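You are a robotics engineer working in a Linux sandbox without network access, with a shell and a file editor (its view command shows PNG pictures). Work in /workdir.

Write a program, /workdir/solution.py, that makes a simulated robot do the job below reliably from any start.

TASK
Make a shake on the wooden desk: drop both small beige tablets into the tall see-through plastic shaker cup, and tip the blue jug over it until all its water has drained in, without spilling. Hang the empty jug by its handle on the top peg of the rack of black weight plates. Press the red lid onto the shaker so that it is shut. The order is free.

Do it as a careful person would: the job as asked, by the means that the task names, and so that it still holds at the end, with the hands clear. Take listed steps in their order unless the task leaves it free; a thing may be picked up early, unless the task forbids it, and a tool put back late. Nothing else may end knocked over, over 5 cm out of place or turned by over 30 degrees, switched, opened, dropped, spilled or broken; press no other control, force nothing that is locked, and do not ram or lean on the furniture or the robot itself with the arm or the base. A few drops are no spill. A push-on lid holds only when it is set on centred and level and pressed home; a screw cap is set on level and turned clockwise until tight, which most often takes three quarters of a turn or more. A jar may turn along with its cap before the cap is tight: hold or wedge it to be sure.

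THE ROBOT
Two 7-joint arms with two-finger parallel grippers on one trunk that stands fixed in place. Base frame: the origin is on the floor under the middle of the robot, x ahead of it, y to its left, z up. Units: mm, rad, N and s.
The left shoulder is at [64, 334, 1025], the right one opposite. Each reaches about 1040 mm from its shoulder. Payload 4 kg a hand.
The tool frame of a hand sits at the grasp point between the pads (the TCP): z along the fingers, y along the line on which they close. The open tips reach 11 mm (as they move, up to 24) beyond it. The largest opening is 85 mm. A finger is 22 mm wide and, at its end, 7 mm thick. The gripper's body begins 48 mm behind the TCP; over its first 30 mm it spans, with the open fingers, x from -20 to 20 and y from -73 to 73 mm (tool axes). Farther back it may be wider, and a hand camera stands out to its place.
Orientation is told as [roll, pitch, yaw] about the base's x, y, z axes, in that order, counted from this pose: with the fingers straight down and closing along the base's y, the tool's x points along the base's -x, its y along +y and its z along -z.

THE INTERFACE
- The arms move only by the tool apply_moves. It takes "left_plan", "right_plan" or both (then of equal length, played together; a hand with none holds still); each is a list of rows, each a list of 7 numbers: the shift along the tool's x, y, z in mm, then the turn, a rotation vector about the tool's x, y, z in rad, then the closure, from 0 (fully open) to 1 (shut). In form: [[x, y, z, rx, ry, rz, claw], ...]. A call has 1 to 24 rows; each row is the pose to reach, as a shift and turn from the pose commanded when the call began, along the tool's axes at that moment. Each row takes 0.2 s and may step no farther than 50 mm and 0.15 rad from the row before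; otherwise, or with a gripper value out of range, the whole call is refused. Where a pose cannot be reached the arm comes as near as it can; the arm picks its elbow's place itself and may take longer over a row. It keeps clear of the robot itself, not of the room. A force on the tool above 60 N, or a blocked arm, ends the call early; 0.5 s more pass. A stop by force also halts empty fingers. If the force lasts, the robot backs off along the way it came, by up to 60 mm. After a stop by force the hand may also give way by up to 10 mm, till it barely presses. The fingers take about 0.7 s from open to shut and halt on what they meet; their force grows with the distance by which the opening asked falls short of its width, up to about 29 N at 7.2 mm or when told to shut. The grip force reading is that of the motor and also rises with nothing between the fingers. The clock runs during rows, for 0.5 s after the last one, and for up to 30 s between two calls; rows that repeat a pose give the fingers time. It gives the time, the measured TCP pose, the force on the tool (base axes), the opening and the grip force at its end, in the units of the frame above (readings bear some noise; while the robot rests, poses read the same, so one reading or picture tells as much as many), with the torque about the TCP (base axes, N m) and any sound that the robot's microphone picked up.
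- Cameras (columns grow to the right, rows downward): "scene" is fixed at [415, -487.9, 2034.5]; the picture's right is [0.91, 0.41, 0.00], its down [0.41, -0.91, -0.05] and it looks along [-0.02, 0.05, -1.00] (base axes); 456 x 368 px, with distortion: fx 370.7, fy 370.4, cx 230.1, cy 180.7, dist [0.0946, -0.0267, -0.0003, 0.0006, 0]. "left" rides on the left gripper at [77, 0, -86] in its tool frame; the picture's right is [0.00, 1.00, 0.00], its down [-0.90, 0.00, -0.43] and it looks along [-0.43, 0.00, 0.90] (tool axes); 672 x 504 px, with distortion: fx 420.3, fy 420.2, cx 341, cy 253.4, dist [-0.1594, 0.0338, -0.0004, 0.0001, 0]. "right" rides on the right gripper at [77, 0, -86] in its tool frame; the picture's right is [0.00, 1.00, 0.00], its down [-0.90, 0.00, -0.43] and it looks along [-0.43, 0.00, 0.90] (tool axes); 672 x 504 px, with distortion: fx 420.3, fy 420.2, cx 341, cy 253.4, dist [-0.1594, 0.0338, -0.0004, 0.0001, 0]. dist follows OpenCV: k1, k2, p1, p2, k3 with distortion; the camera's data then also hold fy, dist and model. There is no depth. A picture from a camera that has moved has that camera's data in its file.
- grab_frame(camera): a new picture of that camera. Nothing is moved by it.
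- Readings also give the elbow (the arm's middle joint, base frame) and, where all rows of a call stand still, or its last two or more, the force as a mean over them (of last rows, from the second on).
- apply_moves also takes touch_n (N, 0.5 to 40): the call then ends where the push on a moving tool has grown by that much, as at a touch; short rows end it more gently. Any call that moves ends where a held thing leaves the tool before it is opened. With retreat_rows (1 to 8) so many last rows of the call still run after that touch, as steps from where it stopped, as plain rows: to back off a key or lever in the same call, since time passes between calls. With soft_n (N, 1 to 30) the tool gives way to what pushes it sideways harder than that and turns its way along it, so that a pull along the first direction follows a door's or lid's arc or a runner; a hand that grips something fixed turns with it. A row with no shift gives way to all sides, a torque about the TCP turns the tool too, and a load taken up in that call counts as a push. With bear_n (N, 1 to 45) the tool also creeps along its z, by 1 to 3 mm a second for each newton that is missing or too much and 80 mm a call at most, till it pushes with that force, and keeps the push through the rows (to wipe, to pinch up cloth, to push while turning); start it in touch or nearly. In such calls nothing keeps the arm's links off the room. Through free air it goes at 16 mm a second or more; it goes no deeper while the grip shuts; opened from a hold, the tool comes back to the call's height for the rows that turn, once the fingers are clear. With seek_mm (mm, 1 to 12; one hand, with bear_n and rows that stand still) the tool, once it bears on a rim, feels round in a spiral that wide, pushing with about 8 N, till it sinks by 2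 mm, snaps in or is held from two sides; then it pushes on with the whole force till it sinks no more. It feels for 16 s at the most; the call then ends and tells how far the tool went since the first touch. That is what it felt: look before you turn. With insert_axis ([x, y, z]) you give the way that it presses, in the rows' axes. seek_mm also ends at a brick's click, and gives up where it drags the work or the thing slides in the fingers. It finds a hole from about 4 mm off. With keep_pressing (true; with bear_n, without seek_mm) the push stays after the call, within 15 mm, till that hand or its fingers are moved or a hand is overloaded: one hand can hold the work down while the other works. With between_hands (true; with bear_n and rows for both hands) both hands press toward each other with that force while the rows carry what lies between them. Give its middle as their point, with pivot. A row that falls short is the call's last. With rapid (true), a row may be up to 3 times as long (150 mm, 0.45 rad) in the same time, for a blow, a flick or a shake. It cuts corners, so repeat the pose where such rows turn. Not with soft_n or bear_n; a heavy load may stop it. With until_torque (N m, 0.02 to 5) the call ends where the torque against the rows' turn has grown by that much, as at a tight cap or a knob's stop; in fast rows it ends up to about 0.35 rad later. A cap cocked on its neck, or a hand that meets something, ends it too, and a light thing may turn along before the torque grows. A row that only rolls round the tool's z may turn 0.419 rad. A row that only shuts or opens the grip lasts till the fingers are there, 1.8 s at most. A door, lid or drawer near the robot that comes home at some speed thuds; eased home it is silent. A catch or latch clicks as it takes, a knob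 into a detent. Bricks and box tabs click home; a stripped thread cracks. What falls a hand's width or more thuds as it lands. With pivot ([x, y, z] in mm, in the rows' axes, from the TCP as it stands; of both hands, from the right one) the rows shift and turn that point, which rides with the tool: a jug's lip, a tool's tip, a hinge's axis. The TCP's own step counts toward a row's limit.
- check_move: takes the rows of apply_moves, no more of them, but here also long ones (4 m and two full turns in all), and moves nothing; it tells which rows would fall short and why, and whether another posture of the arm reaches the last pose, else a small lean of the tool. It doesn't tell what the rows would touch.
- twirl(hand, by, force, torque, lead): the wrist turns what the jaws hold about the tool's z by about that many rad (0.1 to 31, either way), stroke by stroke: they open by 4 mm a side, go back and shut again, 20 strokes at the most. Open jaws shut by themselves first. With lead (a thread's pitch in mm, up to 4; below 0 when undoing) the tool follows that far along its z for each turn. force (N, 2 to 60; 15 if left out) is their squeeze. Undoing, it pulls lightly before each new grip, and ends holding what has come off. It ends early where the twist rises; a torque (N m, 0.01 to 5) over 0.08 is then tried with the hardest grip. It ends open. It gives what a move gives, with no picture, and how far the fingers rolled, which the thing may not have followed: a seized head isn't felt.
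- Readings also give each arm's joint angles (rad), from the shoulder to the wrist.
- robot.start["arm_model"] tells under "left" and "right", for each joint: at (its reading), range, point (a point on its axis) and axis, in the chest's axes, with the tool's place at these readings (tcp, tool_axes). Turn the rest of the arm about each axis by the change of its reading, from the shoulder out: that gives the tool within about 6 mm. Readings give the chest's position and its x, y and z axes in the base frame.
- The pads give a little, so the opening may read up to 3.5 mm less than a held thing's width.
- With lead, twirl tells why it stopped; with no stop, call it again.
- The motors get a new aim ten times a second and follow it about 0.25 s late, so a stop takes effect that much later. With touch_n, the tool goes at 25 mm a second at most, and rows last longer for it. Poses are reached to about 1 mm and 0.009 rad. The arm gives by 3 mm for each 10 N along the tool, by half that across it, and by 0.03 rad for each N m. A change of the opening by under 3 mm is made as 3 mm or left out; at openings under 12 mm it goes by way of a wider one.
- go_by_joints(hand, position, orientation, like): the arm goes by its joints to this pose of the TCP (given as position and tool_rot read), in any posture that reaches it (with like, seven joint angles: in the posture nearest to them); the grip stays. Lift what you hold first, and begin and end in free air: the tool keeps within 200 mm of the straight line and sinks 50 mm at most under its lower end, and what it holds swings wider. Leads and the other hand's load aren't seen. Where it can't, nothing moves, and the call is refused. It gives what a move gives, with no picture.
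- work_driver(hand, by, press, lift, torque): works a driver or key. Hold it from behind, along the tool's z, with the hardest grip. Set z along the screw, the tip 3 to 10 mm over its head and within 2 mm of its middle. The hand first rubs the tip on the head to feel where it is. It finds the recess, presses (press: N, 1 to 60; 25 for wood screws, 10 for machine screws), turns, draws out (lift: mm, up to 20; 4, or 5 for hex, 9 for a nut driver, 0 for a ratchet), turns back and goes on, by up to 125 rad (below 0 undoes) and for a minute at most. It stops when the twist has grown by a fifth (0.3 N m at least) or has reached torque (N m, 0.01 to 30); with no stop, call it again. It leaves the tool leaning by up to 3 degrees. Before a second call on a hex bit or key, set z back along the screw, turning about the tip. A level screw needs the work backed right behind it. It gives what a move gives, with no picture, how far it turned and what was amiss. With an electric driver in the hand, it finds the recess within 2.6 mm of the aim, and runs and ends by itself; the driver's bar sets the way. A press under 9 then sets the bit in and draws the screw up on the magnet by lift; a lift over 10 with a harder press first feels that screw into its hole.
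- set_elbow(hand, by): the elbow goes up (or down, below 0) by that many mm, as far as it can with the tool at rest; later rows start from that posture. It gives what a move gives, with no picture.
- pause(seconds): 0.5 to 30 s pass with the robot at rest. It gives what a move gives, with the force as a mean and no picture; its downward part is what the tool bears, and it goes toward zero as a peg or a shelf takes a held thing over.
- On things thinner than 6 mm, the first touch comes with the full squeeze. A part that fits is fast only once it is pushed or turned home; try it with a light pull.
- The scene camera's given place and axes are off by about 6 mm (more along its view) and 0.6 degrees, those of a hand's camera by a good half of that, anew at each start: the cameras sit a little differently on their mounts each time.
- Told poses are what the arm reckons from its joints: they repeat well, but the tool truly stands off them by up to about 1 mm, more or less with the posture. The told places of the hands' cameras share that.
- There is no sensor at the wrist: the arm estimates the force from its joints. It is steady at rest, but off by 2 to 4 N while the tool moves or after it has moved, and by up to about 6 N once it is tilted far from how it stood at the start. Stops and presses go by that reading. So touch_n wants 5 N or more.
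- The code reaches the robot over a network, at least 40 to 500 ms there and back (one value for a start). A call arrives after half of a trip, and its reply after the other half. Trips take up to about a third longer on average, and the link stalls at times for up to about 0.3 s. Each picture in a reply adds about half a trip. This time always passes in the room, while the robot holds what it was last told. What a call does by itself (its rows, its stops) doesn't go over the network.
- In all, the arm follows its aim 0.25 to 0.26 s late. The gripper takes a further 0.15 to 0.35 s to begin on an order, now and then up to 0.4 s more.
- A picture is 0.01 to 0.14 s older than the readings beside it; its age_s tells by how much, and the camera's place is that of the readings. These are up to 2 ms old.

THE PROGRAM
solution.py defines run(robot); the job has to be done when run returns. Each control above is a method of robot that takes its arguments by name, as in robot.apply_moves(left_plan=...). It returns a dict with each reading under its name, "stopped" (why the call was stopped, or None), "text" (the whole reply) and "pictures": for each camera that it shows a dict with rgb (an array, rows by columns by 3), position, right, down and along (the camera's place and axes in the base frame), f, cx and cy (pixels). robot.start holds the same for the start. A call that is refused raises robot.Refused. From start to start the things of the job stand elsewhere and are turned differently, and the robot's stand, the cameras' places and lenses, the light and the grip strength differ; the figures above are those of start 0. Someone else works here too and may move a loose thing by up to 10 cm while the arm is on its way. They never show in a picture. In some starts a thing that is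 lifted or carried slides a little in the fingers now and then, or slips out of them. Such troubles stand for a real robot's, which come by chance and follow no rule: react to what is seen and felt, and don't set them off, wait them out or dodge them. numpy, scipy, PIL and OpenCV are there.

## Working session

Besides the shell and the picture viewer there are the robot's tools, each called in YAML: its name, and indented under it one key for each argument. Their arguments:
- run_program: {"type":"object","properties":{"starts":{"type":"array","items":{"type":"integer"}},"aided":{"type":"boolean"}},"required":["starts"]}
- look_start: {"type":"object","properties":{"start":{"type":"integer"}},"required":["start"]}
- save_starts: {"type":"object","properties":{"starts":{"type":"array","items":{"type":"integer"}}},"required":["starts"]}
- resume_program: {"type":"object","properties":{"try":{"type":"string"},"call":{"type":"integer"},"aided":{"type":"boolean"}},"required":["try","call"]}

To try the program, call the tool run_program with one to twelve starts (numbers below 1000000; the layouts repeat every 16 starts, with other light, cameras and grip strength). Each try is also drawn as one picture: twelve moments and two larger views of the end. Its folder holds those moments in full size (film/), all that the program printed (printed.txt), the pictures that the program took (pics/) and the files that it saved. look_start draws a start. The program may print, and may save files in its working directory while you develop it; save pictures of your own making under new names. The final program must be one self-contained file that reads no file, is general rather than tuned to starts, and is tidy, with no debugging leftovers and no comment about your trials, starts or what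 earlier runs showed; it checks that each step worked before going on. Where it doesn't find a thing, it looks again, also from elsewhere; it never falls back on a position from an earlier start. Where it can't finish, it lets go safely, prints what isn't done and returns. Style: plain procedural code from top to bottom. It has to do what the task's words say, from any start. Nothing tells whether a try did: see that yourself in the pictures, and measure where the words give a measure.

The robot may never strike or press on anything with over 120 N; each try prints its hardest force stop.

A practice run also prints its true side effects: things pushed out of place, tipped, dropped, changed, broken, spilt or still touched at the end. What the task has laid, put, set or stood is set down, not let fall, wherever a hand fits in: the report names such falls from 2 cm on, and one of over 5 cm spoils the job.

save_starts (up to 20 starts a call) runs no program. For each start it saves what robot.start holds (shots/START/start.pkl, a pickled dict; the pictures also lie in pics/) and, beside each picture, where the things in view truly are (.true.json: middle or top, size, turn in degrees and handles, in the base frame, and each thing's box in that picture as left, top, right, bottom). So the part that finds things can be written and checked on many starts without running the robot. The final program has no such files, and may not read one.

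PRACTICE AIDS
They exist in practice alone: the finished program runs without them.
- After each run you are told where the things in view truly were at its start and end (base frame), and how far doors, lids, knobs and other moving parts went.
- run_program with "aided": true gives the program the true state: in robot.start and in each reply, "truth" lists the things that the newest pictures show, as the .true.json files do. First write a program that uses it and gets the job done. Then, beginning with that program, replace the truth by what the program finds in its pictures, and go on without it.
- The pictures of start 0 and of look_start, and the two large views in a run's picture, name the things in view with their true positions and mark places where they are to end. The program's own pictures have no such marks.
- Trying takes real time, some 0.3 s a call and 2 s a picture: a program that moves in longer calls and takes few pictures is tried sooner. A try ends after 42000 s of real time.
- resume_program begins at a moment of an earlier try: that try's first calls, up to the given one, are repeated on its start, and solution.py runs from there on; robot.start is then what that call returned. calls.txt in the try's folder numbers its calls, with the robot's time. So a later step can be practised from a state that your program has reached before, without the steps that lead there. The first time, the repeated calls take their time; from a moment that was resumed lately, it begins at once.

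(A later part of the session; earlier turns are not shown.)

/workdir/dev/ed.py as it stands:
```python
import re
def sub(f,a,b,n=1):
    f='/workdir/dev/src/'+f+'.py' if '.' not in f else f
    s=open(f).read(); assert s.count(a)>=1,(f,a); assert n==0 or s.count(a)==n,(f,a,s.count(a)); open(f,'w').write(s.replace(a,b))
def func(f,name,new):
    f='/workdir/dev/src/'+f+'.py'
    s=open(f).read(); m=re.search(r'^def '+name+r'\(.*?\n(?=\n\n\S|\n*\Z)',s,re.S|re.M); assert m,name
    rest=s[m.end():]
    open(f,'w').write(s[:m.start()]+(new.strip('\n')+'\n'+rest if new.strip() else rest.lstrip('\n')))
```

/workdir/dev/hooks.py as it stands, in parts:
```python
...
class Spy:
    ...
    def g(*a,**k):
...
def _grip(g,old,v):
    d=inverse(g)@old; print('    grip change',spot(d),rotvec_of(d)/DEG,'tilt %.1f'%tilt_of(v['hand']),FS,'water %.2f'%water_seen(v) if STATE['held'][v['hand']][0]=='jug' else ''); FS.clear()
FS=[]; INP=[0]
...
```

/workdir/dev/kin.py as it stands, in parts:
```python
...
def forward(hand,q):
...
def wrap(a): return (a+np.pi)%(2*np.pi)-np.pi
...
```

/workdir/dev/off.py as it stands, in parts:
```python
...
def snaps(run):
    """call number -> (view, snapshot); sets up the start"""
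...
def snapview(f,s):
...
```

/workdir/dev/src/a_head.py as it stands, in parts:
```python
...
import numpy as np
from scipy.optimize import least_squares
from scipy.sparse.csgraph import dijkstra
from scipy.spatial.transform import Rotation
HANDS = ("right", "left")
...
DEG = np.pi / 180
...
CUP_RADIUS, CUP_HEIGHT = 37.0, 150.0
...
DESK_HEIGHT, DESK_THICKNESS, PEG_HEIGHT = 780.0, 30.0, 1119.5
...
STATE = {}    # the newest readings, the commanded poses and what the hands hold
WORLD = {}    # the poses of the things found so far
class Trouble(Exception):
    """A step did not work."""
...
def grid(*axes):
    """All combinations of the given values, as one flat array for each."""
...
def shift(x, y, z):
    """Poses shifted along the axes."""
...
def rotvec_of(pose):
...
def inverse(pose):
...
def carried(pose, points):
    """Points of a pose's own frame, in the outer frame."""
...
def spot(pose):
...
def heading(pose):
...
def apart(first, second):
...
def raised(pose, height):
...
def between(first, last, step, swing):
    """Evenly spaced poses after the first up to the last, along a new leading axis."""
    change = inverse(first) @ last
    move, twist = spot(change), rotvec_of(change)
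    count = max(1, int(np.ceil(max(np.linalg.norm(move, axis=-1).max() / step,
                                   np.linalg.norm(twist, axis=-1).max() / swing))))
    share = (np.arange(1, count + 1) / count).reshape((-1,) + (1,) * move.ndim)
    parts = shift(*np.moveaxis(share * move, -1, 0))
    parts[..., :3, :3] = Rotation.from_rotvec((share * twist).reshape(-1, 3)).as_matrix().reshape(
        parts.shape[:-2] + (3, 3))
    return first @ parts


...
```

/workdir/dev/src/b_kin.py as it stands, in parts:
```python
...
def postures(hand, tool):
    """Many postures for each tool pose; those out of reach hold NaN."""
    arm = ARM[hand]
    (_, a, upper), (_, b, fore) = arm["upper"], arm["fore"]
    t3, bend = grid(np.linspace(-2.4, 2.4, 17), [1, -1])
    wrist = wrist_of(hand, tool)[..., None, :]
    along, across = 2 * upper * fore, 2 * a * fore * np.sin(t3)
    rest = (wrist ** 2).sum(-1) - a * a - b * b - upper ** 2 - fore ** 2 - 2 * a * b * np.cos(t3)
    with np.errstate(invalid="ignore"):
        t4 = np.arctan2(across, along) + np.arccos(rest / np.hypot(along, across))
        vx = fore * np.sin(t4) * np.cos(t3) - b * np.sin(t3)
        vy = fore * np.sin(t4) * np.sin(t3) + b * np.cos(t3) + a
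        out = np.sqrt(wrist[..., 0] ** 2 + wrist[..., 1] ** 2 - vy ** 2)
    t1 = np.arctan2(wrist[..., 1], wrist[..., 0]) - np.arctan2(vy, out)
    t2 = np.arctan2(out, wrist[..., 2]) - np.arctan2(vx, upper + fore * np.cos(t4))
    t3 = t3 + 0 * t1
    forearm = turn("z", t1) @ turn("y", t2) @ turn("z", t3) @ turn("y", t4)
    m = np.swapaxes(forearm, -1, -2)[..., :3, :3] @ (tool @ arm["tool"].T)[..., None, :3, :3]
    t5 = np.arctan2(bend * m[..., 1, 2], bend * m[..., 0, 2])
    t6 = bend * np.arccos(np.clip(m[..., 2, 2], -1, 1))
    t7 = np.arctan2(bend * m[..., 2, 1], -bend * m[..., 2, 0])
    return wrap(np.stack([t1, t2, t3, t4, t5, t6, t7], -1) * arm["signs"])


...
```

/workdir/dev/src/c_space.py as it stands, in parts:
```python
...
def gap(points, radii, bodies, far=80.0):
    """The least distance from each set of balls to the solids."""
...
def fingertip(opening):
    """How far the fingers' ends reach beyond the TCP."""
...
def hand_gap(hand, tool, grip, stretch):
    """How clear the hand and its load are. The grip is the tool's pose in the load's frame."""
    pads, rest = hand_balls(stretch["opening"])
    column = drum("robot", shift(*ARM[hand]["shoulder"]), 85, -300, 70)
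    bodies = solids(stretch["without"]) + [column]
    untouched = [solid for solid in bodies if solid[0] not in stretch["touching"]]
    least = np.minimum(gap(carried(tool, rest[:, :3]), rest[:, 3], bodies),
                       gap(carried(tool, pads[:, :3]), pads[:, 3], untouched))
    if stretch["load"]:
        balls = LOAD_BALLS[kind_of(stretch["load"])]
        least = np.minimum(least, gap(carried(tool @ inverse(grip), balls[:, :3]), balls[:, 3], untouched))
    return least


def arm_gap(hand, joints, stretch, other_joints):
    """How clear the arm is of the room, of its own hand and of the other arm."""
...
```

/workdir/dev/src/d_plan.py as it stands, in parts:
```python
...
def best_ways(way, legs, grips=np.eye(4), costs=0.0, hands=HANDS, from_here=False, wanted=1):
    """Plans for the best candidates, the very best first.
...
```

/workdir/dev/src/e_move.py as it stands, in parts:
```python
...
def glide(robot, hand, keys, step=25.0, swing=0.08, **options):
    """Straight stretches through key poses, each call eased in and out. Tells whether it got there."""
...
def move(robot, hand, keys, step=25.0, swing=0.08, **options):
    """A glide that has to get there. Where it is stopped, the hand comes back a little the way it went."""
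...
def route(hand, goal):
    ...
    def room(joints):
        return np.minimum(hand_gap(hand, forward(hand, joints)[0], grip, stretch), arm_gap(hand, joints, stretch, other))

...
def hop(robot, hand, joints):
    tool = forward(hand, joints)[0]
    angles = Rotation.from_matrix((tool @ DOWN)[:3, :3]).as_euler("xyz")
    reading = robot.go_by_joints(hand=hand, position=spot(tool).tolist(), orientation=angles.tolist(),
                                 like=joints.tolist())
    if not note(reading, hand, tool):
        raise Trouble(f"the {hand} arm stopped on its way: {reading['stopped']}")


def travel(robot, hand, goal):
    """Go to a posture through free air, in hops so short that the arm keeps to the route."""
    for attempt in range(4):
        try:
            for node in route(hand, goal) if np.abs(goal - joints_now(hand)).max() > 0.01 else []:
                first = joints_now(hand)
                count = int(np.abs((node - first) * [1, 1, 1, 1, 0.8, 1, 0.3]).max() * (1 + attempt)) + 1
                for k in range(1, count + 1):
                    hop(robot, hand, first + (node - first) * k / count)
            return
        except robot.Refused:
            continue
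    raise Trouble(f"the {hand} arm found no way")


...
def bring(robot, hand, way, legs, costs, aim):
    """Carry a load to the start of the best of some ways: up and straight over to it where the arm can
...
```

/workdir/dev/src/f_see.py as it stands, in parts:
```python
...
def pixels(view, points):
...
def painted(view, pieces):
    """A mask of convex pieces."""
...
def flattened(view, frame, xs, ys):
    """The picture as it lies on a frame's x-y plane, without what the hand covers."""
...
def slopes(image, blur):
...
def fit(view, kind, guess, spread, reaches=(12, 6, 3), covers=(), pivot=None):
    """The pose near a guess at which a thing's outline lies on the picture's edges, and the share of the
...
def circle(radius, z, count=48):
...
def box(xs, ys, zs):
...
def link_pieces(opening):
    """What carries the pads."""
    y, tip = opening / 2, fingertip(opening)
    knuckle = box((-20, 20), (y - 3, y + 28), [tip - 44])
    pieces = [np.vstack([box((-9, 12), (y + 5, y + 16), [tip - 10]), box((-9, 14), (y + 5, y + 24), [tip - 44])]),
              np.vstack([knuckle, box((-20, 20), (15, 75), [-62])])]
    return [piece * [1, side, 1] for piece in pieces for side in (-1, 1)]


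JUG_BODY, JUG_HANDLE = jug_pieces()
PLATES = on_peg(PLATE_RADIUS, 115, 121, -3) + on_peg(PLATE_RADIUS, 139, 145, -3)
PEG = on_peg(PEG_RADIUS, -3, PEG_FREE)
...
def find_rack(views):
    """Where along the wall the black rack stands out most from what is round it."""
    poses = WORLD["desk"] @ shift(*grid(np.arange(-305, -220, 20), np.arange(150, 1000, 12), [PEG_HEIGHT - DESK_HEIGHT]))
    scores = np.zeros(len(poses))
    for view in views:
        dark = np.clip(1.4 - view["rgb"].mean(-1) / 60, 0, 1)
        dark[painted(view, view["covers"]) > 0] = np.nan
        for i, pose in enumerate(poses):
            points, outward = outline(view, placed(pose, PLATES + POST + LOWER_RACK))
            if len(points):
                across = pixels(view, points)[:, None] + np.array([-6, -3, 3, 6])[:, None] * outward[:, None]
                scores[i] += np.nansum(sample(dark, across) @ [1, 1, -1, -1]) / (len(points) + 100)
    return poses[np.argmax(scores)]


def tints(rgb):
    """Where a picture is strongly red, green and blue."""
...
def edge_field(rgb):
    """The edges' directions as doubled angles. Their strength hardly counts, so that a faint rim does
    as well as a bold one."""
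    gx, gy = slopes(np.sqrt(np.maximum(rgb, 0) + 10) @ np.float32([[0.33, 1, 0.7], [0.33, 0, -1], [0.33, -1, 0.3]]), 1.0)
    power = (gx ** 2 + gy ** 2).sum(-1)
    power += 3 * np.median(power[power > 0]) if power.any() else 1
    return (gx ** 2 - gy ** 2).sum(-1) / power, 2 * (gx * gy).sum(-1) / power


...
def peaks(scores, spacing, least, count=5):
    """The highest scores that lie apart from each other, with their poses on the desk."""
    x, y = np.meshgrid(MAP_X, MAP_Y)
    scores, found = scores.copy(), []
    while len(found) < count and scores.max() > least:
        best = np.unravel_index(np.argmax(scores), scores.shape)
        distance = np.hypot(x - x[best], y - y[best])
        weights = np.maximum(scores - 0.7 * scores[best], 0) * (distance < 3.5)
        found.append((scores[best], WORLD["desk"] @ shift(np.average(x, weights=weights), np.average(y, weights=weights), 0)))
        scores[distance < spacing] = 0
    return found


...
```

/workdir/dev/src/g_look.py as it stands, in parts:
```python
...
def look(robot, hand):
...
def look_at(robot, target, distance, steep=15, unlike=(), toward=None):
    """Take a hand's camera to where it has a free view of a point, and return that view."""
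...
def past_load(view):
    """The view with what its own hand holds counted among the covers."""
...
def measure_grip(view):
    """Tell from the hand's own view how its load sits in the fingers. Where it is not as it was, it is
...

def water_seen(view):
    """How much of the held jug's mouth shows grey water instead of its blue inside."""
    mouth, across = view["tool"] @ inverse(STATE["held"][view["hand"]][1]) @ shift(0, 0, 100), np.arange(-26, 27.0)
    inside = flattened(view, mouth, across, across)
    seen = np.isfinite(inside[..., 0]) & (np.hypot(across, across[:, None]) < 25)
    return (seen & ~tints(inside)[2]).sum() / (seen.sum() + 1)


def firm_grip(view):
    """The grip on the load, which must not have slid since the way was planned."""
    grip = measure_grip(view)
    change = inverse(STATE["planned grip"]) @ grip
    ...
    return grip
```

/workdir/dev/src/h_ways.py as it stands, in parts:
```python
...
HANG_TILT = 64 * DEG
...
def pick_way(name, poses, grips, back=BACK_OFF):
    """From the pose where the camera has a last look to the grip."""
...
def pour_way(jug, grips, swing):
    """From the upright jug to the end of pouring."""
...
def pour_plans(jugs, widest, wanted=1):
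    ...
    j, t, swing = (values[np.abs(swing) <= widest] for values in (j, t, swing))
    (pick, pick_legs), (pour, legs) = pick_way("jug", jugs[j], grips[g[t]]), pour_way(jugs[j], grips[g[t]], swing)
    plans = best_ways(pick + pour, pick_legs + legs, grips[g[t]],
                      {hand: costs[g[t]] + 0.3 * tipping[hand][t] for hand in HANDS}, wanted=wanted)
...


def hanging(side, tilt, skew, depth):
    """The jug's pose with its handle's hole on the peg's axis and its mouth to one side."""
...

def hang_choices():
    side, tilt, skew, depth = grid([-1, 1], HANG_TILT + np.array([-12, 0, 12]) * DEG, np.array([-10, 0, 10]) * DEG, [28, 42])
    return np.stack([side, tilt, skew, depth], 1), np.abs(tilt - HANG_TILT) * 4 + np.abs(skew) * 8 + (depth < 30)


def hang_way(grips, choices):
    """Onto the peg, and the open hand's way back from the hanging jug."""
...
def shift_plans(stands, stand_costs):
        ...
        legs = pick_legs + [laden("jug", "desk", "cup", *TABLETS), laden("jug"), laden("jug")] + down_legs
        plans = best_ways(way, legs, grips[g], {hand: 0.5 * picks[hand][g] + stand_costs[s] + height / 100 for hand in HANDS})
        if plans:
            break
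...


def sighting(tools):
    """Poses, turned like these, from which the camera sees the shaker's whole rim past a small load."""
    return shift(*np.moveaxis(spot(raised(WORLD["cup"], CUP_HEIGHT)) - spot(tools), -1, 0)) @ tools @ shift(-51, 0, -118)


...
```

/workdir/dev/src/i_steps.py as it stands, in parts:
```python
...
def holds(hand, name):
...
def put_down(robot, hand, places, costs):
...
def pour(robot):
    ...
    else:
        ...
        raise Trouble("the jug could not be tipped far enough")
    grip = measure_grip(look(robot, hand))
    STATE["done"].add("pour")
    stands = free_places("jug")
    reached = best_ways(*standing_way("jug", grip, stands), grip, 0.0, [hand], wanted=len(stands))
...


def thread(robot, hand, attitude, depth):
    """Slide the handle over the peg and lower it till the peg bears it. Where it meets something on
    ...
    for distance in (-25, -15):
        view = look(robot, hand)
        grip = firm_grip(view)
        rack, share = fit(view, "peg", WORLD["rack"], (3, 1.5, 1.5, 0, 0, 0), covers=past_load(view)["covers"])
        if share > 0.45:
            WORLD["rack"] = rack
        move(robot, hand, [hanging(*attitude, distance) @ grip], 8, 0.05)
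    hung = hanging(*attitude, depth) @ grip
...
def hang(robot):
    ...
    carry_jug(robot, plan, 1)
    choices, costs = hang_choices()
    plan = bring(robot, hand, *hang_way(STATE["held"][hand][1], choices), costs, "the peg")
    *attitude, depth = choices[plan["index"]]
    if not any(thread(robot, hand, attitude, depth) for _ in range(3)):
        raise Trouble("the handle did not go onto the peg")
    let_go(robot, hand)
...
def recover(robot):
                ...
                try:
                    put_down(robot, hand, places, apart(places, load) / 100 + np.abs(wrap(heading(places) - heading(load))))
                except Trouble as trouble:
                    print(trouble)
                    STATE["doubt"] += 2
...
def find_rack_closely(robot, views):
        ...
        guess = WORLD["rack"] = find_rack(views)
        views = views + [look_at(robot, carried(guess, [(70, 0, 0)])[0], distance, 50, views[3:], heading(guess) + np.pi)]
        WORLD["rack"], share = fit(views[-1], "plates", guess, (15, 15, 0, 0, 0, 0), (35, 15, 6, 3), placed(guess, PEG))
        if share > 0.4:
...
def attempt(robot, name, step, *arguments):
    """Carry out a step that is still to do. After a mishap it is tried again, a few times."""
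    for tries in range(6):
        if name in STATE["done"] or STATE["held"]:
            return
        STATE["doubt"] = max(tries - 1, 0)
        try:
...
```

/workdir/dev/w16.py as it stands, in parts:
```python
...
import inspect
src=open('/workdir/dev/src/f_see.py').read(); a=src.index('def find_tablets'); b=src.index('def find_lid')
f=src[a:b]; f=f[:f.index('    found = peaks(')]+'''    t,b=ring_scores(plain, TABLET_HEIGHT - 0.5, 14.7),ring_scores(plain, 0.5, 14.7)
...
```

```bash
cd /workdir; sed -n '60,120p' dev/off.py
```

```text
SURVEY=[f'007_start{s}' for s in (16,18,20,21,22,25,27,28)]
def snaps(run):
    """call number -> (view, snapshot); sets up the start"""
    s=int(run.split('start')[1]); setup(s%16)
    S=pickle.load(open(f'/workdir/runs/{run}/snap.pkl','rb'))
    fs=sorted([f for f in glob.glob(f'/workdir/runs/{run}/pics/*.png') if not f.split('/')[-1].startswith('000')],key=lambda f:int(f.split('/')[-1].split('_')[0]))
    assert len(fs)==len(S),(len(fs),len(S))
    return {k:(f,S[k]) for k,f in zip(sorted(S),fs)}
def snapview(f,s):
    v=loadv(f); v['told']=v['pose']; v.update(pose=s['pose'],tool=s['tool'],covers=s['covers'],hand=s['cam'])
    WORLD.clear(); WORLD.update(s['world']); STATE.update(held=dict(s["held"]),standing=set(s['standing']),done=set(s['done']),offset=dict(s['offset']),mount=s['mount'],aim=dict(s['aim']))
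    return v
def replay(run):
    """yields call number, recalibrated view, snapshot"""
    S=snaps(run); s0=next(iter(S.values()))[1]; mount=s0['mount']
    keep=dict(offset={h:(0.35,np.eye(4)) for h in HANDS},brightest={h:0. for h in HANDS},mount=mount)
    def pic(f):
        c=json.load(open(f[:-4]+'.json')); c['rgb']=cv2.imread(f)[...,::-1].copy(); return c
    for h in HANDS:
        STATE.update(keep); STATE['reading']={h+'_opening':85}; taken(h,pic(f'/workdir/runs/{run}/pics/000_{h}.png'))
    for k,(f,s) in S.items():
        old=snapview(f,s); STATE.update(keep); STATE['reading']={s['cam']+'_opening':s['opening']}
        yield k,taken(s['cam'],pic(f)),s,old
```

```bash
cd /workdir; cat > /tmp/w.py <<'E'
exec(open('/workdir/dev/off.py').read())
for s in (48,49,51,52,56,57):
    run=f'022_start{s}'; S=snaps(run); o=[]; ims=[]
    for k,(f,sn) in S.items():
        if sn['held'].get(sn['cam'],[0])[0]!='jug': continue
        v=snapview(f,sn); jug=v['tool']@inverse(sn['held'][sn['cam']][1])
        tilt=np.arccos(min(1,jug[2,2]))/DEG
        if tilt>8: continue
        a=np.arange(-30,31.)
        img=flattened(v,jug@shift(0,0,78),a,a); r=np.hypot(a,a[:,None])
        mouth=flattened(v,jug@shift(0,0,99),a,a)
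        # visible through the mouth
        pts=carried(jug@shift(0,0,78),np.stack([*np.meshgrid(a,a),0*r],-1).reshape(-1,3))
        m=painted(v,[carried(jug,circle(27,99))]); px=pixels(v,pts).round().astype(int); ok=m[np.clip(px[:,1],0,m.shape[0]-1),np.clip(px[:,0],0,m.shape[1]-1)].reshape(r.shape)>0
        sel=ok&(r<22)&np.isfinite(img[...,0])
        col=np.median(img[sel],0); rim=np.nanmedian(mouth[(r>27)&(r<30)],0)
        o.append(f"#{k}{'E' if 'pour' in sn['done'] or any(t>100 for t in T) else 'F'} n{sel.sum()} {col.round()} rim{rim.round()}" if (T:=[np.arccos(min(1,(x['tool']@inverse(x['held'][x['cam']][1]))[2,2]))/DEG for kk,(ff,x) in S.items() if kk<k and x['held'].get(x['cam'],[0])[0]=='jug']) is not None else '')
    print(s); print('\n'.join(o[:9]))
E
python3 /tmp/w.py
```

```text
48
#60F n1513 [48. 44. 42.] rim[18. 22. 39.]
#63F n1513 [52. 47. 45.] rim[44. 51. 82.]
#64F n1513 [50. 45. 43.] rim[43. 49. 79.]
#70F n1513 [46. 42. 40.] rim[21. 26. 45.]
#72F n1513 [49. 45. 43.] rim[24. 28. 48.]
#88F n1513 [44. 40. 38.] rim[26. 31. 55.]
#91F n1513 [52. 47. 46.] rim[23. 29. 54.]
#92F n1513 [48. 43. 41.] rim[21. 26. 49.]
#114E n1513 [2. 2. 4.] rim[29. 31. 49.]
49
#62F n1485 [42. 39. 38.] rim[43. 44. 55.]
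#65F n1484 [55. 52. 48.] rim[37. 47. 61.]
#66F n1485 [58. 54. 50.] rim[38. 50. 64.]
#88E n1479 [2. 3. 6.] rim[43. 49. 74.]
#93E n1453 [3. 4. 7.] rim[35. 44. 68.]
#95E n1452 [3. 3. 6.] rim[31. 40. 68.]
#121E n1485 [3. 4. 8.] rim[ 7. 10. 15.]
#129E n1513 [2. 3. 6.] rim[20. 25. 43.]
#131E n1513 [2. 3. 5.] rim[19. 24. 42.]
51
#61F n1513 [38. 34. 32.] rim[12. 15. 27.]
#64F n1513 [44. 40. 37.] rim[21. 26. 48.]
#65F n1513 [47. 43. 40.] rim[23. 29. 51.]
#87E n1513 [1. 1. 3.] rim[23. 28. 48.]
#97E n1513 [2. 2. 3.] rim[27. 33. 58.]
#99E n1513 [1. 2. 3.] rim[24. 30. 53.]
#118E n1491 [2. 2. 3.] rim[11. 14. 26.]
52
#81F n1513 [42. 39. 36.] rim[18. 22. 37.]
#84F n1513 [53. 50. 46.] rim[38. 50. 86.]
#85F n1513 [54. 51. 47.] rim[39. 51. 88.]
#107E n1513 [2. 2. 4.] rim[36. 46. 74.]
#113E n1513 [2. 2. 4.] rim[34. 44. 64.]
#115E n1513 [2. 2. 4.] rim[38. 49. 85.]
#132E n1476 [2. 3. 6.] rim[30. 38. 62.]
56
#60F n1513 [47. 45. 43.] rim[29. 39. 70.]
#62F n1513 [41. 39. 37.] rim[24. 32. 60.]
#63F n1513 [43. 41. 39.] rim[25. 33. 61.]
#85E n1513 [1. 2. 3.] rim[27. 34. 60.]
#88E n1513 [1. 2. 4.] rim[27. 35. 63.]
#90E n1513 [1. 1. 3.] rim[22. 29. 54.]
#108E n1485 [1. 2. 4.] rim[16. 21. 37.]
57
#58F n1513 [50. 45. 41.] rim[20. 26. 48.]
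#61F n1513 [63. 58. 54.] rim[42. 52. 90.]
#62F n1513 [59. 54. 51.] rim[40. 50. 86.]
#84E n1513 [2. 2. 4.] rim[45. 53. 83.]
#95E n1513 [2. 2. 4.] rim[38. 47. 80.]
#97E n1513 [1. 2. 3.] rim[34. 42. 72.]
#114E n1477 [2. 3. 6.] rim[31. 36. 59.]
```

```bash
cd /workdir; cat > /tmp/e.py <<'E'
exec(open('/workdir/dev/ed.py').read())
func('g_look','water_seen','''def water_seen(view):
    """Whether the held jug's neck shows grey water. Empty, it is blue or black inside."""
    neck, across = view["tool"] @ inverse(STATE["held"][view["hand"]][1]) @ shift(0, 0, 78), np.arange(-15, 16.0)
    inside = np.nan_to_num(flattened(view, neck, across, across))
    return ((inside[..., 0] > 25) & ~tints(inside)[2]).mean() > 0.6
''')
func('g_look','firm_grip','''def has_slid(grip):
    """Whether a grip is no longer the one that the way was planned for."""
    change = inverse(STATE["planned grip"]) @ grip
    return np.linalg.norm(spot(change)) > 6.5 or np.linalg.norm(rotvec_of(change)) > 10 * DEG


def firm_grip(view):
    """The grip on the load, which must not have slid."""
    grip = measure_grip(view)
    if has_slid(grip):
        raise Trouble(f"the {STATE['held'][view['hand']][0]} has slid in the fingers")
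    return grip
''')
sub('i_steps','''    grip = measure_grip(look(robot, hand))
    STATE["done"].add("pour")
''','''    view = look(robot, hand)
    grip = measure_grip(view)
    if water_seen(view):
        raise Trouble("there is still water in the jug")
    STATE["done"].add("pour")
''')
func('i_steps','thread','''def thread(robot, hand):
    """Slide the handle over the peg and lower it till the peg bears it. Where the jug has slid in the
    fingers, or meets something on the way or nothing below, it is drawn back again."""
    choices, costs = hang_choices()
    grip = STATE["planned grip"] = STATE["held"][hand][1]
    *attitude, depth = choices[bring(robot, hand, *hang_way(grip, choices), costs, "the peg")["index"]]
    for distance in (-25, -15):
        view = look(robot, hand)
        if has_slid(measure_grip(view)):
            break
        grip = STATE["held"][hand][1]
        rack, share = fit(view, "peg", WORLD["rack"], (3, 1.5, 1.5, 0, 0, 0), covers=past_load(view)["covers"])
        if share > 0.45:
            WORLD["rack"] = rack
        move(robot, hand, [hanging(*attitude, distance) @ grip], 8, 0.05)
    else:
        hung = hanging(*attitude, depth) @ grip
        if glide(robot, hand, [hung], 4, touch_n=7):
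            if not glide(robot, hand, [raised(hung, -16)], 0.8, touch_n=5) and holds(hand, "jug"):
                return True
            glide(robot, hand, [hung], 4)
    glide(robot, hand, [hanging(*attitude, -45) @ grip], 6)
    return False
''')
sub('i_steps','''    choices, costs = hang_choices()
    plan = bring(robot, hand, *hang_way(STATE["held"][hand][1], choices), costs, "the peg")
    *attitude, depth = choices[plan["index"]]
    if not any(thread(robot, hand, attitude, depth) for _ in range(3)):
''','''    if not any(thread(robot, hand) for _ in range(4)):
''')
E
python3 /tmp/e.py
cat > /tmp/w.py <<'E'
exec(open('/workdir/dev/off.py').read())
for s in (48,49,51,52,56,57):
    run=f'022_start{s}'; S=snaps(run); o=[]; E=False
    for k,(f,sn) in S.items():
        if sn['held'].get(sn['cam'],[0])[0]!='jug': continue
        v=snapview(f,sn); g=sn['held'][sn['cam']][1]; jug=v['tool']@inverse(g)
        tilt=np.arccos(min(1,jug[2,2]))/DEG; E|=tilt>100
        if tilt>8: continue
        a=np.arange(-15,16.); inside=np.nan_to_num(flattened(v,jug@shift(0,0,78),a,a))
        o.append(f"{'E' if E else 'F'}{np.arccos(-g[2,2])/DEG:.0f}:{((inside[..., 0] > 25) & ~tints(inside)[2]).mean():.2f}")
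    print(s,' '.join(o))
E
python3 /tmp/w.py
```

```text
48 F30:0.99 F29:0.85 F29:0.85 F25:0.98 F25:0.98 F30:0.99 F29:0.99 F29:0.99 E25:0.00 E21:0.00 E21:0.00 E15:0.09
49 F15:0.74 F15:0.74 F15:0.73 E14:0.00 E11:0.00 E11:0.00 E15:0.12 E18:0.11 E18:0.11 E15:0.13 E29:0.03 E29:0.03 E15:0.11 E16:0.11 E16:0.11 E15:0.11 E20:0.08 E20:0.08 E15:0.13
51 F30:0.98 F30:0.99 F30:0.99 E27:0.00 E27:0.00 E26:0.00 E15:0.08
52 F30:0.98 F30:0.98 F30:0.98 E28:0.00 E28:0.00 E28:0.00 E15:0.10
56 F30:0.99 F29:0.99 F29:0.99 E29:0.00 E29:0.00 E29:0.00 E15:0.08
57 F30:0.98 F30:0.98 F30:0.98 E28:0.00 E28:0.00 E28:0.00 E15:0.07
```

```bash
cd /workdir; cat > /tmp/e.py <<'E'
exec(open('/workdir/dev/ed.py').read())
sub('a_head','from scipy.optimize import least_squares\n','')
sub('g_look','.mean() > 0.6','.mean() > 0.5')
sub('i_steps','for tries in range(6):','for tries in range(8):')
sub('i_steps','STATE["doubt"] = max(tries - 1, 0)','STATE["doubt"] = np.clip(tries - 1, 0, 4)')
E
python3 /tmp/e.py
python3 - <<'E'
import re
h=open('/workdir/dev/hooks.py').read()
h=h.replace("SNAP={}\n","SNAP={}\n_print=print\ndef print(*a):\n    with open('log.txt','a') as f: _print(*a,file=f)\n    if str(a[0]).startswith(('END','Traceback','not done','pour:','hang:','lid:','tablet')): _print(*a)\n",1)
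h=h.replace("'water %.2f'%water_seen(v)","'water %d'%water_seen(v)")
open('/workdir/dev/hooks.py','w').write(h)
E
cat dev/src/*.py > /tmp/final.py
cat > dev/lint.py <<'E'
import ast,sys,collections,re
src=open(sys.argv[1]).read(); t=ast.parse(src)
loads=collections.Counter(n.id for n in ast.walk(t) if isinstance(n,ast.Name) and isinstance(n.ctx,ast.Load))
for n in t.body:
    names=[]
    if isinstance(n,(ast.FunctionDef,ast.ClassDef)): names=[n.name]
    if isinstance(n,ast.Assign): names=[x.id for tt in n.targets for x in ast.walk(tt) if isinstance(x,ast.Name)]
    if isinstance(n,(ast.Import,ast.ImportFrom)): names=[(a.asname or a.name) for a in n.names]
    for x in names:
        if not loads[x]: print('unused global',x)
for f in ast.walk(t):
    if isinstance(f,ast.FunctionDef):
        L={n.id for n in ast.walk(f) if isinstance(n,ast.Name) and isinstance(n.ctx,ast.Load)}
        S={n.id for n in ast.walk(f) if isinstance(n,ast.Name) and isinstance(n.ctx,ast.Store)}|{a.arg for a in f.args.args}
        for x in S-L-{'_'}: print('unused local',f.name,x)
G={x for n in t.body for x in ([n.name] if isinstance(n,(ast.FunctionDef,ast.ClassDef)) else [])}
for f in t.body:
    if isinstance(f,ast.FunctionDef):
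        S={n.id for n in ast.walk(f) if isinstance(n,ast.Name) and isinstance(n.ctx,ast.Store)}|{a.arg for a in f.args.args}
        if S&G: print('shadow',f.name,S&G)
for i,l in enumerate(src.split('\n'),1):
    if len(l)>120: print('long',i,len(l),l.strip()[:70])
print(len(src.split('\n')),'lines')
E
python3 dev/lint.py /tmp/final.py
```

```text
unused global at_height
unused global run
shadow between {'move'}
shadow postures {'rest'}
shadow hand_balls {'tip', 'rest'}
shadow hand_gap {'rest'}
shadow travel {'attempt'}
shadow link_pieces {'tip'}
shadow pour_plans {'pour'}
long 577 121 return np.minimum(hand_gap(hand, forward(hand, joints)[0], grip, stret
long 918 121 poses = WORLD["desk"] @ shift(*grid(np.arange(-305, -220, 20), np.aran
long 946 121 gx, gy = slopes(np.sqrt(np.maximum(rgb, 0) + 10) @ np.float32([[0.33, 
long 989 126 found.append((scores[best], WORLD["desk"] @ shift(np.average(x, weight
long 1308 125 side, tilt, skew, depth = grid([-1, 1], HANG_TILT + np.array([-12, 0, 
long 1373 126 plans = best_ways(way, legs, grips[g], {hand: 0.5 * picks[hand][g] + s
long 1381 121 return shift(*np.moveaxis(spot(raised(WORLD["cup"], CUP_HEIGHT)) - spo
long 1708 124 put_down(robot, hand, places, apart(places, load) / 100 + np.abs(wrap(
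long 1723 122 views = views + [look_at(robot, carried(guess, [(70, 0, 0)])[0], dista
1808 lines
```

```bash
cd /workdir; cat > /tmp/e.py <<'E'
exec(open('/workdir/dev/ed.py').read())
import re
s=open('/workdir/dev/src/f_see.py').read()
s=re.sub(r'def at_height\(.*?\n\n\n','',s,count=1,flags=re.S)
open('/workdir/dev/src/f_see.py','w').write(s)
sub('a_head','''    move, twist = spot(change), rotvec_of(change)
    count = max(1, int(np.ceil(max(np.linalg.norm(move, axis=-1).max() / step,''','''    path, twist = spot(change), rotvec_of(change)
    count = max(1, int(np.ceil(max(np.linalg.norm(path, axis=-1).max() / step,''')
sub('a_head','(1,) * move.ndim)','(1,) * path.ndim)')
sub('a_head','np.moveaxis(share * move, -1, 0)','np.moveaxis(share * path, -1, 0)')
sub('b_kin','    rest = (wrist ** 2)','    excess = (wrist ** 2)')
sub('b_kin','np.arccos(rest / ','np.arccos(excess / ')
sub('c_space','''    y, tip = opening / 2, fingertip(opening)
    corners = list(itertools.product((-1, 1), (-1, 1)))
    pads = [(4 * i, (y + 6) * j, tip - back, 8) for i, j in corners for back in (7, 20, 33)]
    rest = [(7 * i, out * j, z, 13) for i, j in corners
            for out, z in ((y + 18, tip - 52), (y / 2 + 39, tip - 72), (60, tip - 96))]
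    rest += [(0, 18 * j, -70, 22) for j in (-1, 1)] + [(82, 7 * j, -97, 19) for j in (-1, 1)]
    rest += [(-32, 0, -100, 25)] + [(58, 30 * j, -156, 20) for j in (-1, 0, 1)]
    rest += [(0, 0, z, 44) for z in (-105, -145, -190, -235)] + [(0, 0, -275, 52), (0, 0, -310, 62)]
    return np.array(pads, float), np.array(rest, float)''','''    y, end = opening / 2, fingertip(opening)
    corners = list(itertools.product((-1, 1), (-1, 1)))
    pads = [(4 * i, (y + 6) * j, end - back, 8) for i, j in corners for back in (7, 20, 33)]
    body = [(7 * i, out * j, z, 13) for i, j in corners
            for out, z in ((y + 18, end - 52), (y / 2 + 39, end - 72), (60, end - 96))]
    body += [(0, 18 * j, -70, 22) for j in (-1, 1)] + [(82, 7 * j, -97, 19) for j in (-1, 1)]
    body += [(-32, 0, -100, 25)] + [(58, 30 * j, -156, 20) for j in (-1, 0, 1)]
    body += [(0, 0, z, 44) for z in (-105, -145, -190, -235)] + [(0, 0, -275, 52), (0, 0, -310, 62)]
    return np.array(pads, float), np.array(body, float)''')
sub('c_space','pads, rest = hand_balls','pads, body = hand_balls')
sub('c_space','gap(carried(tool, rest[:, :3]), rest[:, 3], bodies)','gap(carried(tool, body[:, :3]), body[:, 3], bodies)')
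sub('e_move','for attempt in range(4):','for tries in range(4):')
sub('e_move','(1 + attempt))','(1 + tries))')
sub('e_move','''        return np.minimum(hand_gap(hand, forward(hand, joints)[0], grip, stretch), arm_gap(hand, joints, stretch, other))''','''        tool = forward(hand, joints)[0]
        return np.minimum(hand_gap(hand, tool, grip, stretch), arm_gap(hand, joints, stretch, other))''')
sub('f_see','''    y, tip = opening / 2, fingertip(opening)
    knuckle = box((-20, 20), (y - 3, y + 28), [tip - 44])
    pieces = [np.vstack([box((-9, 12), (y + 5, y + 16), [tip - 10]), box((-9, 14), (y + 5, y + 24), [tip - 44])]),''','''    y, end = opening / 2, fingertip(opening)
    knuckle = box((-20, 20), (y - 3, y + 28), [end - 44])
    pieces = [np.vstack([box((-9, 12), (y + 5, y + 16), [end - 10]), box((-9, 14), (y + 5, y + 24), [end - 44])]),''')
sub('f_see','''    poses = WORLD["desk"] @ shift(*grid(np.arange(-305, -220, 20), np.arange(150, 1000, 12), [PEG_HEIGHT - DESK_HEIGHT]))
''','''    x, y = grid(np.arange(-305, -220, 20), np.arange(150, 1000, 12))
    poses = WORLD["desk"] @ shift(x, y, PEG_HEIGHT - DESK_HEIGHT)
''')
sub('f_see','''    gx, gy = slopes(np.sqrt(np.maximum(rgb, 0) + 10) @ np.float32([[0.33, 1, 0.7], [0.33, 0, -1], [0.33, -1, 0.3]]), 1.0)
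''','''    light_and_hues = np.float32([[0.33, 1, 0.7], [0.33, 0, -1], [0.33, -1, 0.3]])
    gx, gy = slopes(np.sqrt(np.maximum(rgb, 0) + 10) @ light_and_hues, 1.0)
''')
sub('f_see','''        found.append((scores[best], WORLD["desk"] @ shift(np.average(x, weights=weights), np.average(y, weights=weights), 0)))
''','''        middle = shift(np.average(x, weights=weights), np.average(y, weights=weights), 0)
        found.append((scores[best], WORLD["desk"] @ middle))
''')
sub('h_ways','''    (pick, pick_legs), (pour, legs) = pick_way("jug", jugs[j], grips[g[t]]), pour_way(jugs[j], grips[g[t]], swing)
    plans = best_ways(pick + pour, pick_legs''','''    (pick, pick_legs), (way, legs) = pick_way("jug", jugs[j], grips[g[t]]), pour_way(jugs[j], grips[g[t]], swing)
    plans = best_ways(pick + way, pick_legs''')
func('h_ways','hang_choices','''def hang_choices():
    """Attitudes and depths in which the jug may go onto the peg, and their costs."""
    either_way = np.array([-1, 0, 1]) * DEG
    side, tilt, skew, depth = grid([-1, 1], HANG_TILT + 12 * either_way, 10 * either_way, [28, 42])
    return np.stack([side, tilt, skew, depth], 1), np.abs(tilt - HANG_TILT) * 4 + np.abs(skew) * 8 + (depth < 30)
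''')
sub('h_ways','''        plans = best_ways(way, legs, grips[g], {hand: 0.5 * picks[hand][g] + stand_costs[s] + height / 100 for hand in HANDS})
''','''        plans = best_ways(way, legs, grips[g],
                          {hand: 0.5 * picks[hand][g] + stand_costs[s] + height / 100 for hand in HANDS})
''')
sub('h_ways','''    return shift(*np.moveaxis(spot(raised(WORLD["cup"], CUP_HEIGHT)) - spot(tools), -1, 0)) @ tools @ shift(-51, 0, -118)
''','''    to_rim = spot(raised(WORLD["cup"], CUP_HEIGHT)) - spot(tools)
    return shift(*np.moveaxis(to_rim, -1, 0)) @ tools @ shift(-51, 0, -118)
''')
sub('i_steps','''                try:
                    put_down(robot, hand, places, apart(places, load) / 100 + np.abs(wrap(heading(places) - heading(load))))
''','''                costs = apart(places, load) / 100 + np.abs(wrap(heading(places) - heading(load)))
                try:
                    put_down(robot, hand, places, costs)
''')
sub('i_steps','''        views = views + [look_at(robot, carried(guess, [(70, 0, 0)])[0], distance, 50, views[3:], heading(guess) + np.pi)]
''','''        target = carried(guess, [(70, 0, 0)])[0]
        views = views + [look_at(robot, target, distance, 50, views[3:], heading(guess) + np.pi)]
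''')
E
python3 /tmp/e.py; cat dev/src/*.py > /tmp/final.py; python3 dev/lint.py /tmp/final.py; cat dev/mockall.sh; (time bash dev/mockall.sh) 2>&1 | tail -25 | cut -c1-200
```

```text
unused global run
1812 lines
(OMP_NUM_THREADS=1 python3 dev/mock.py 0 1 2 3 4 5 6 7 $* > /tmp/o1 2>&1 &  OMP_NUM_THREADS=1 python3 dev/mock.py 8 9 10 11 12 13 14 15 $* > /tmp/o2 2>&1; wait); cat /tmp/o1 /tmp/o2 | cut -c1-260
    try: run(R)
         ~~~^^^
  File "/workdir/dev/src/i_steps.py", line 383, in run
    make_shake(robot)
    ~~~~~~~~~~^^^^^^^
  File "/workdir/dev/src/i_steps.py", line 369, in make_shake
    attempt(robot, "pour", pour)
    ~~~~~~~^^^^^^^^^^^^^^^^^^^^^
  File "/workdir/dev/src/i_steps.py", line 355, in attempt
    if step(robot, *arguments):
       ~~~~^^^^^^^^^^^^^^^^^^^
  File "/workdir/dev/src/i_steps.py", line 197, in pour
    if water_seen(view):
       ~~~~~~~~~~^^^^^^
  File "/workdir/dev/src/g_look.py", line 122, in water_seen
    inside = np.nan_to_num(flattened(view, neck, across, across))
                           ~~~~~~~~~^^^^^^^^^^^^^^^^^^^^^^^^^^^^
  File "/workdir/dev/src/f_see.py", line 37, in flattened
    return sample(np.where(painted(view, view["covers"])[..., None], np.float32(np.nan), view["rgb"]),
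                                         ~~~~^^^^^^^^^^
KeyError: 'covers'

real	0m6.302s
user	0m11.053s
sys	0m0.271s
```

```bash
cd /workdir; grep -n "^def \|^[a-z_]*=" dev/mock.py | head -40
```

```text
29:def look(robot,h): robot.t+=.4; return dict(hand=h,tool=tool_now(h),pose=tool_now(h)@CAM)
30:def refresh(v):
34:def measure_grip(v): return STATE['held'][v['hand']][1]
35:def fit(v,k,g,*a,**o): return g,1.0
36:def past_load(v): return dict(covers=[])
37:def in_place(v,n): return True
38:def survey(robot):
43:def desc(g):
45:def wrapf(n,after):
54:def truth_of(s,seed=None):
```

```bash
cd /workdir; sed -i '37a def water_seen(v): return False' dev/mock.py; (time bash dev/mockall.sh) 2>&1 | tail -40 | cut -c1-150; sed -n 54,90p dev/mock.py
```

```text
0 5 sim 278 cpu 12 tR220/0:2.5 >shaker:1.7 tR200/10:1.7 >shaker:1.5 jR0/30:1.2 tip122 >down:1.5 set[-360  -55] jR150/15:1.4 >peg:1.8 lR230/0:1.9 >shak
1 5 sim 268 cpu 11 tR180/5:2.8 >shaker:1.6 tR180/20:1.8 >shaker:2.5 jR330/15:5.8 tip122 >down:1.5 set[-320  -55] jR150/15:1.4 >peg:0.5 lR230/0:1.9 >sh
2 5 sim 282 cpu 11 tR170/10:2.8 >shaker:1.9 tR210/5:1.8 >shaker:1.6 jR330/15:3.5 tip122 >down:1.5 set[-400  -55] jR150/15:1.4 >peg:2.7 lR230/0:1.9 >sh
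3 5 sim 273 cpu 12 tR60/5:1.6 >shaker:1.8 tR120/10:2.5 >shaker:1.8 jR0/30:1.2 tip122 >down:1.6 set[-400  -55] jR150/15:1.4 >peg:1.2 lR230/0:1.9 >shake
4 5 sim 289 cpu 14 tR130/0:3.9 >shaker:2.5 tR150/60:4.2 >shaker:1.7 jR345/30:1.2 tip122 >down:2.4 set[-360  -55] jR150/15:2.2 >peg:1.5 lR230/0:1.9 >sh
5 5 sim 282 cpu 8 jR320/30:5.6 tip122 >down:3.8 set[-560 -125] jR150/30:2.4 >peg:1.2 tR100/35:2.6 >shaker:2.1 tR130/40:2.4 >shaker:1.6 lR140/12:2.7 >s
6 5 sim 311 cpu 12 tR210/30:5.3 >shaker:1.6 tL110/65:9.9 >shaker:2.1 jR140/30:7.0 set[-360  -55] jR30/45:2.2 tip122 >down:2.8 set[-360  -90] jR140/30:
7 5 sim 275 cpu 9 tL70/45:4.3 >shaker:2.0 tL130/40:3.0 >shaker:2.1 jR330/45:3.4 tip122 >down:7.7 set[-360  -55] jR220/15:6.9 >peg:6.1 lR290/0:2.2 >sha
8 5 sim 265 cpu 9 tR50/5:3.2 >shaker:1.7 tR130/20:1.8 >shaker:1.7 jR15/30:2.4 tip122 >down:1.7 set[-280  -55] jR150/15:1.6 >peg:0.9 lR290/0:2.0 >shake
9 5 sim 269 cpu 11 tR80/35:2.0 >shaker:1.9 tR110/15:1.8 >shaker:3.0 jR330/30:2.1 tip122 >down:2.0 set[-560 -125] jR140/0:1.9 >peg:1.2 lR290/0:1.9 >sha
10 5 sim 280 cpu 10 tR70/30:2.0 >shaker:1.7 tR120/15:1.8 >shaker:3.0 jR30/15:6.7 tip122 >down:1.6 set[-320  -55] jR150/15:1.5 >peg:0.5 lR230/0:1.9 >sh
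11 5 sim 312 cpu 13 tL80/25:2.8 >shaker:2.1 tL120/50:3.4 >shaker:2.1 jL195/60:3.8 set[-400  -55] jR345/30:2.4 tip122 >down:3.8 set[-440  -55] jR140/30
12 5 sim 292 cpu 9 tL50/40:2.9 >shaker:2.3 tL120/55:3.5 >shaker:2.1 jL15/45:4.8 set[-400  -55] jR30/45:3.9 tip122 >down:4.9 set[-400  -90] jR140/30:4.
13 5 sim 320 cpu 12 tL90/20:2.8 >shaker:2.8 tL120/55:3.7 >shaker:2.1 jR220/30:6.4 set[-360  -55] jR345/30:2.3 tip122 >down:3.5 set[-360  -55] jR210/15
14 5 sim 269 cpu 8 tR130/10:5.0 >shaker:2.3 tR110/35:2.0 >shaker:1.8 jR30/45:2.0 tip122 >down:2.2 set[-320  -55] jR140/30:2.0 >peg:0.3 lR140/12:2.5 >s
15 5 sim 292 cpu 16 tR160/5:3.1 >shaker:2.0 tR280/0:1.7 >shaker:1.9 jR0/30:1.8 tip122 >down:1.7 set[-360  -55] jR150/15:1.4 >peg:1.3 lR220/0:3.1 >shak

real	1m30.246s
user	2m55.462s
sys	0m1.290s
wrapf('tip',lambda a,r:'tip%.0f'%r)
def truth_of(s,seed=None):
    d=setup(s); W=dict(WORLD); a,b=W.pop('tablets'); W['tablet 1'],W['tablet 2']=a,b
    for n in ('cup','lid',*TABLETS): W[n]=shift(*spot(W[n]))@turn('z',heading(W['desk']))
    if seed:
        rng=np.random.default_rng(seed*100+s); WORLD.clear(); WORLD.update(W)
        for n in ('jug','cup','lid',*TABLETS):
            for _ in range(50):
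                P=shift(*rng.uniform(-70,70,2),0)@W[n]@turn('z',rng.uniform(-3.14,3.14)*(n=='jug'))
                B=LOAD_BALLS.get(kind_of(n),np.array([(0,0,37,37.)]))
                if gap(carried(P,B[:,:3]),B[:,3],solids([n,'desk']))>15 and (inverse(W['desk'])@P)[1,3]<-30 and (inverse(W['desk'])@P)[0,3]<-20: W[n]=WORLD[n]=P; break
    return d,W
if __name__=='__main__':
    a=sys.argv[1:]; seed=None
    if '-p' in a: seed=int(a[-1]); a=a[:-2]
    for s in map(int,a):
        d,W=truth_of(s,seed); TRUE.clear(); TRUE.update(W); LOG.clear(); R=Mock(d); t=time.time()
        try: run(R)
        except Trouble as e: LOG.append('FAIL '+str(e))
        print(s,len(STATE['done']),'sim %.0f cpu %.0f'%(R.t,time.time()-t),' '.join(LOG),flush=True)
```

```bash
cd /workdir; cat dev/src/*.py dev/hooks.py > solution.py; python3 -c "import solution"
```

```text
(no output)
```

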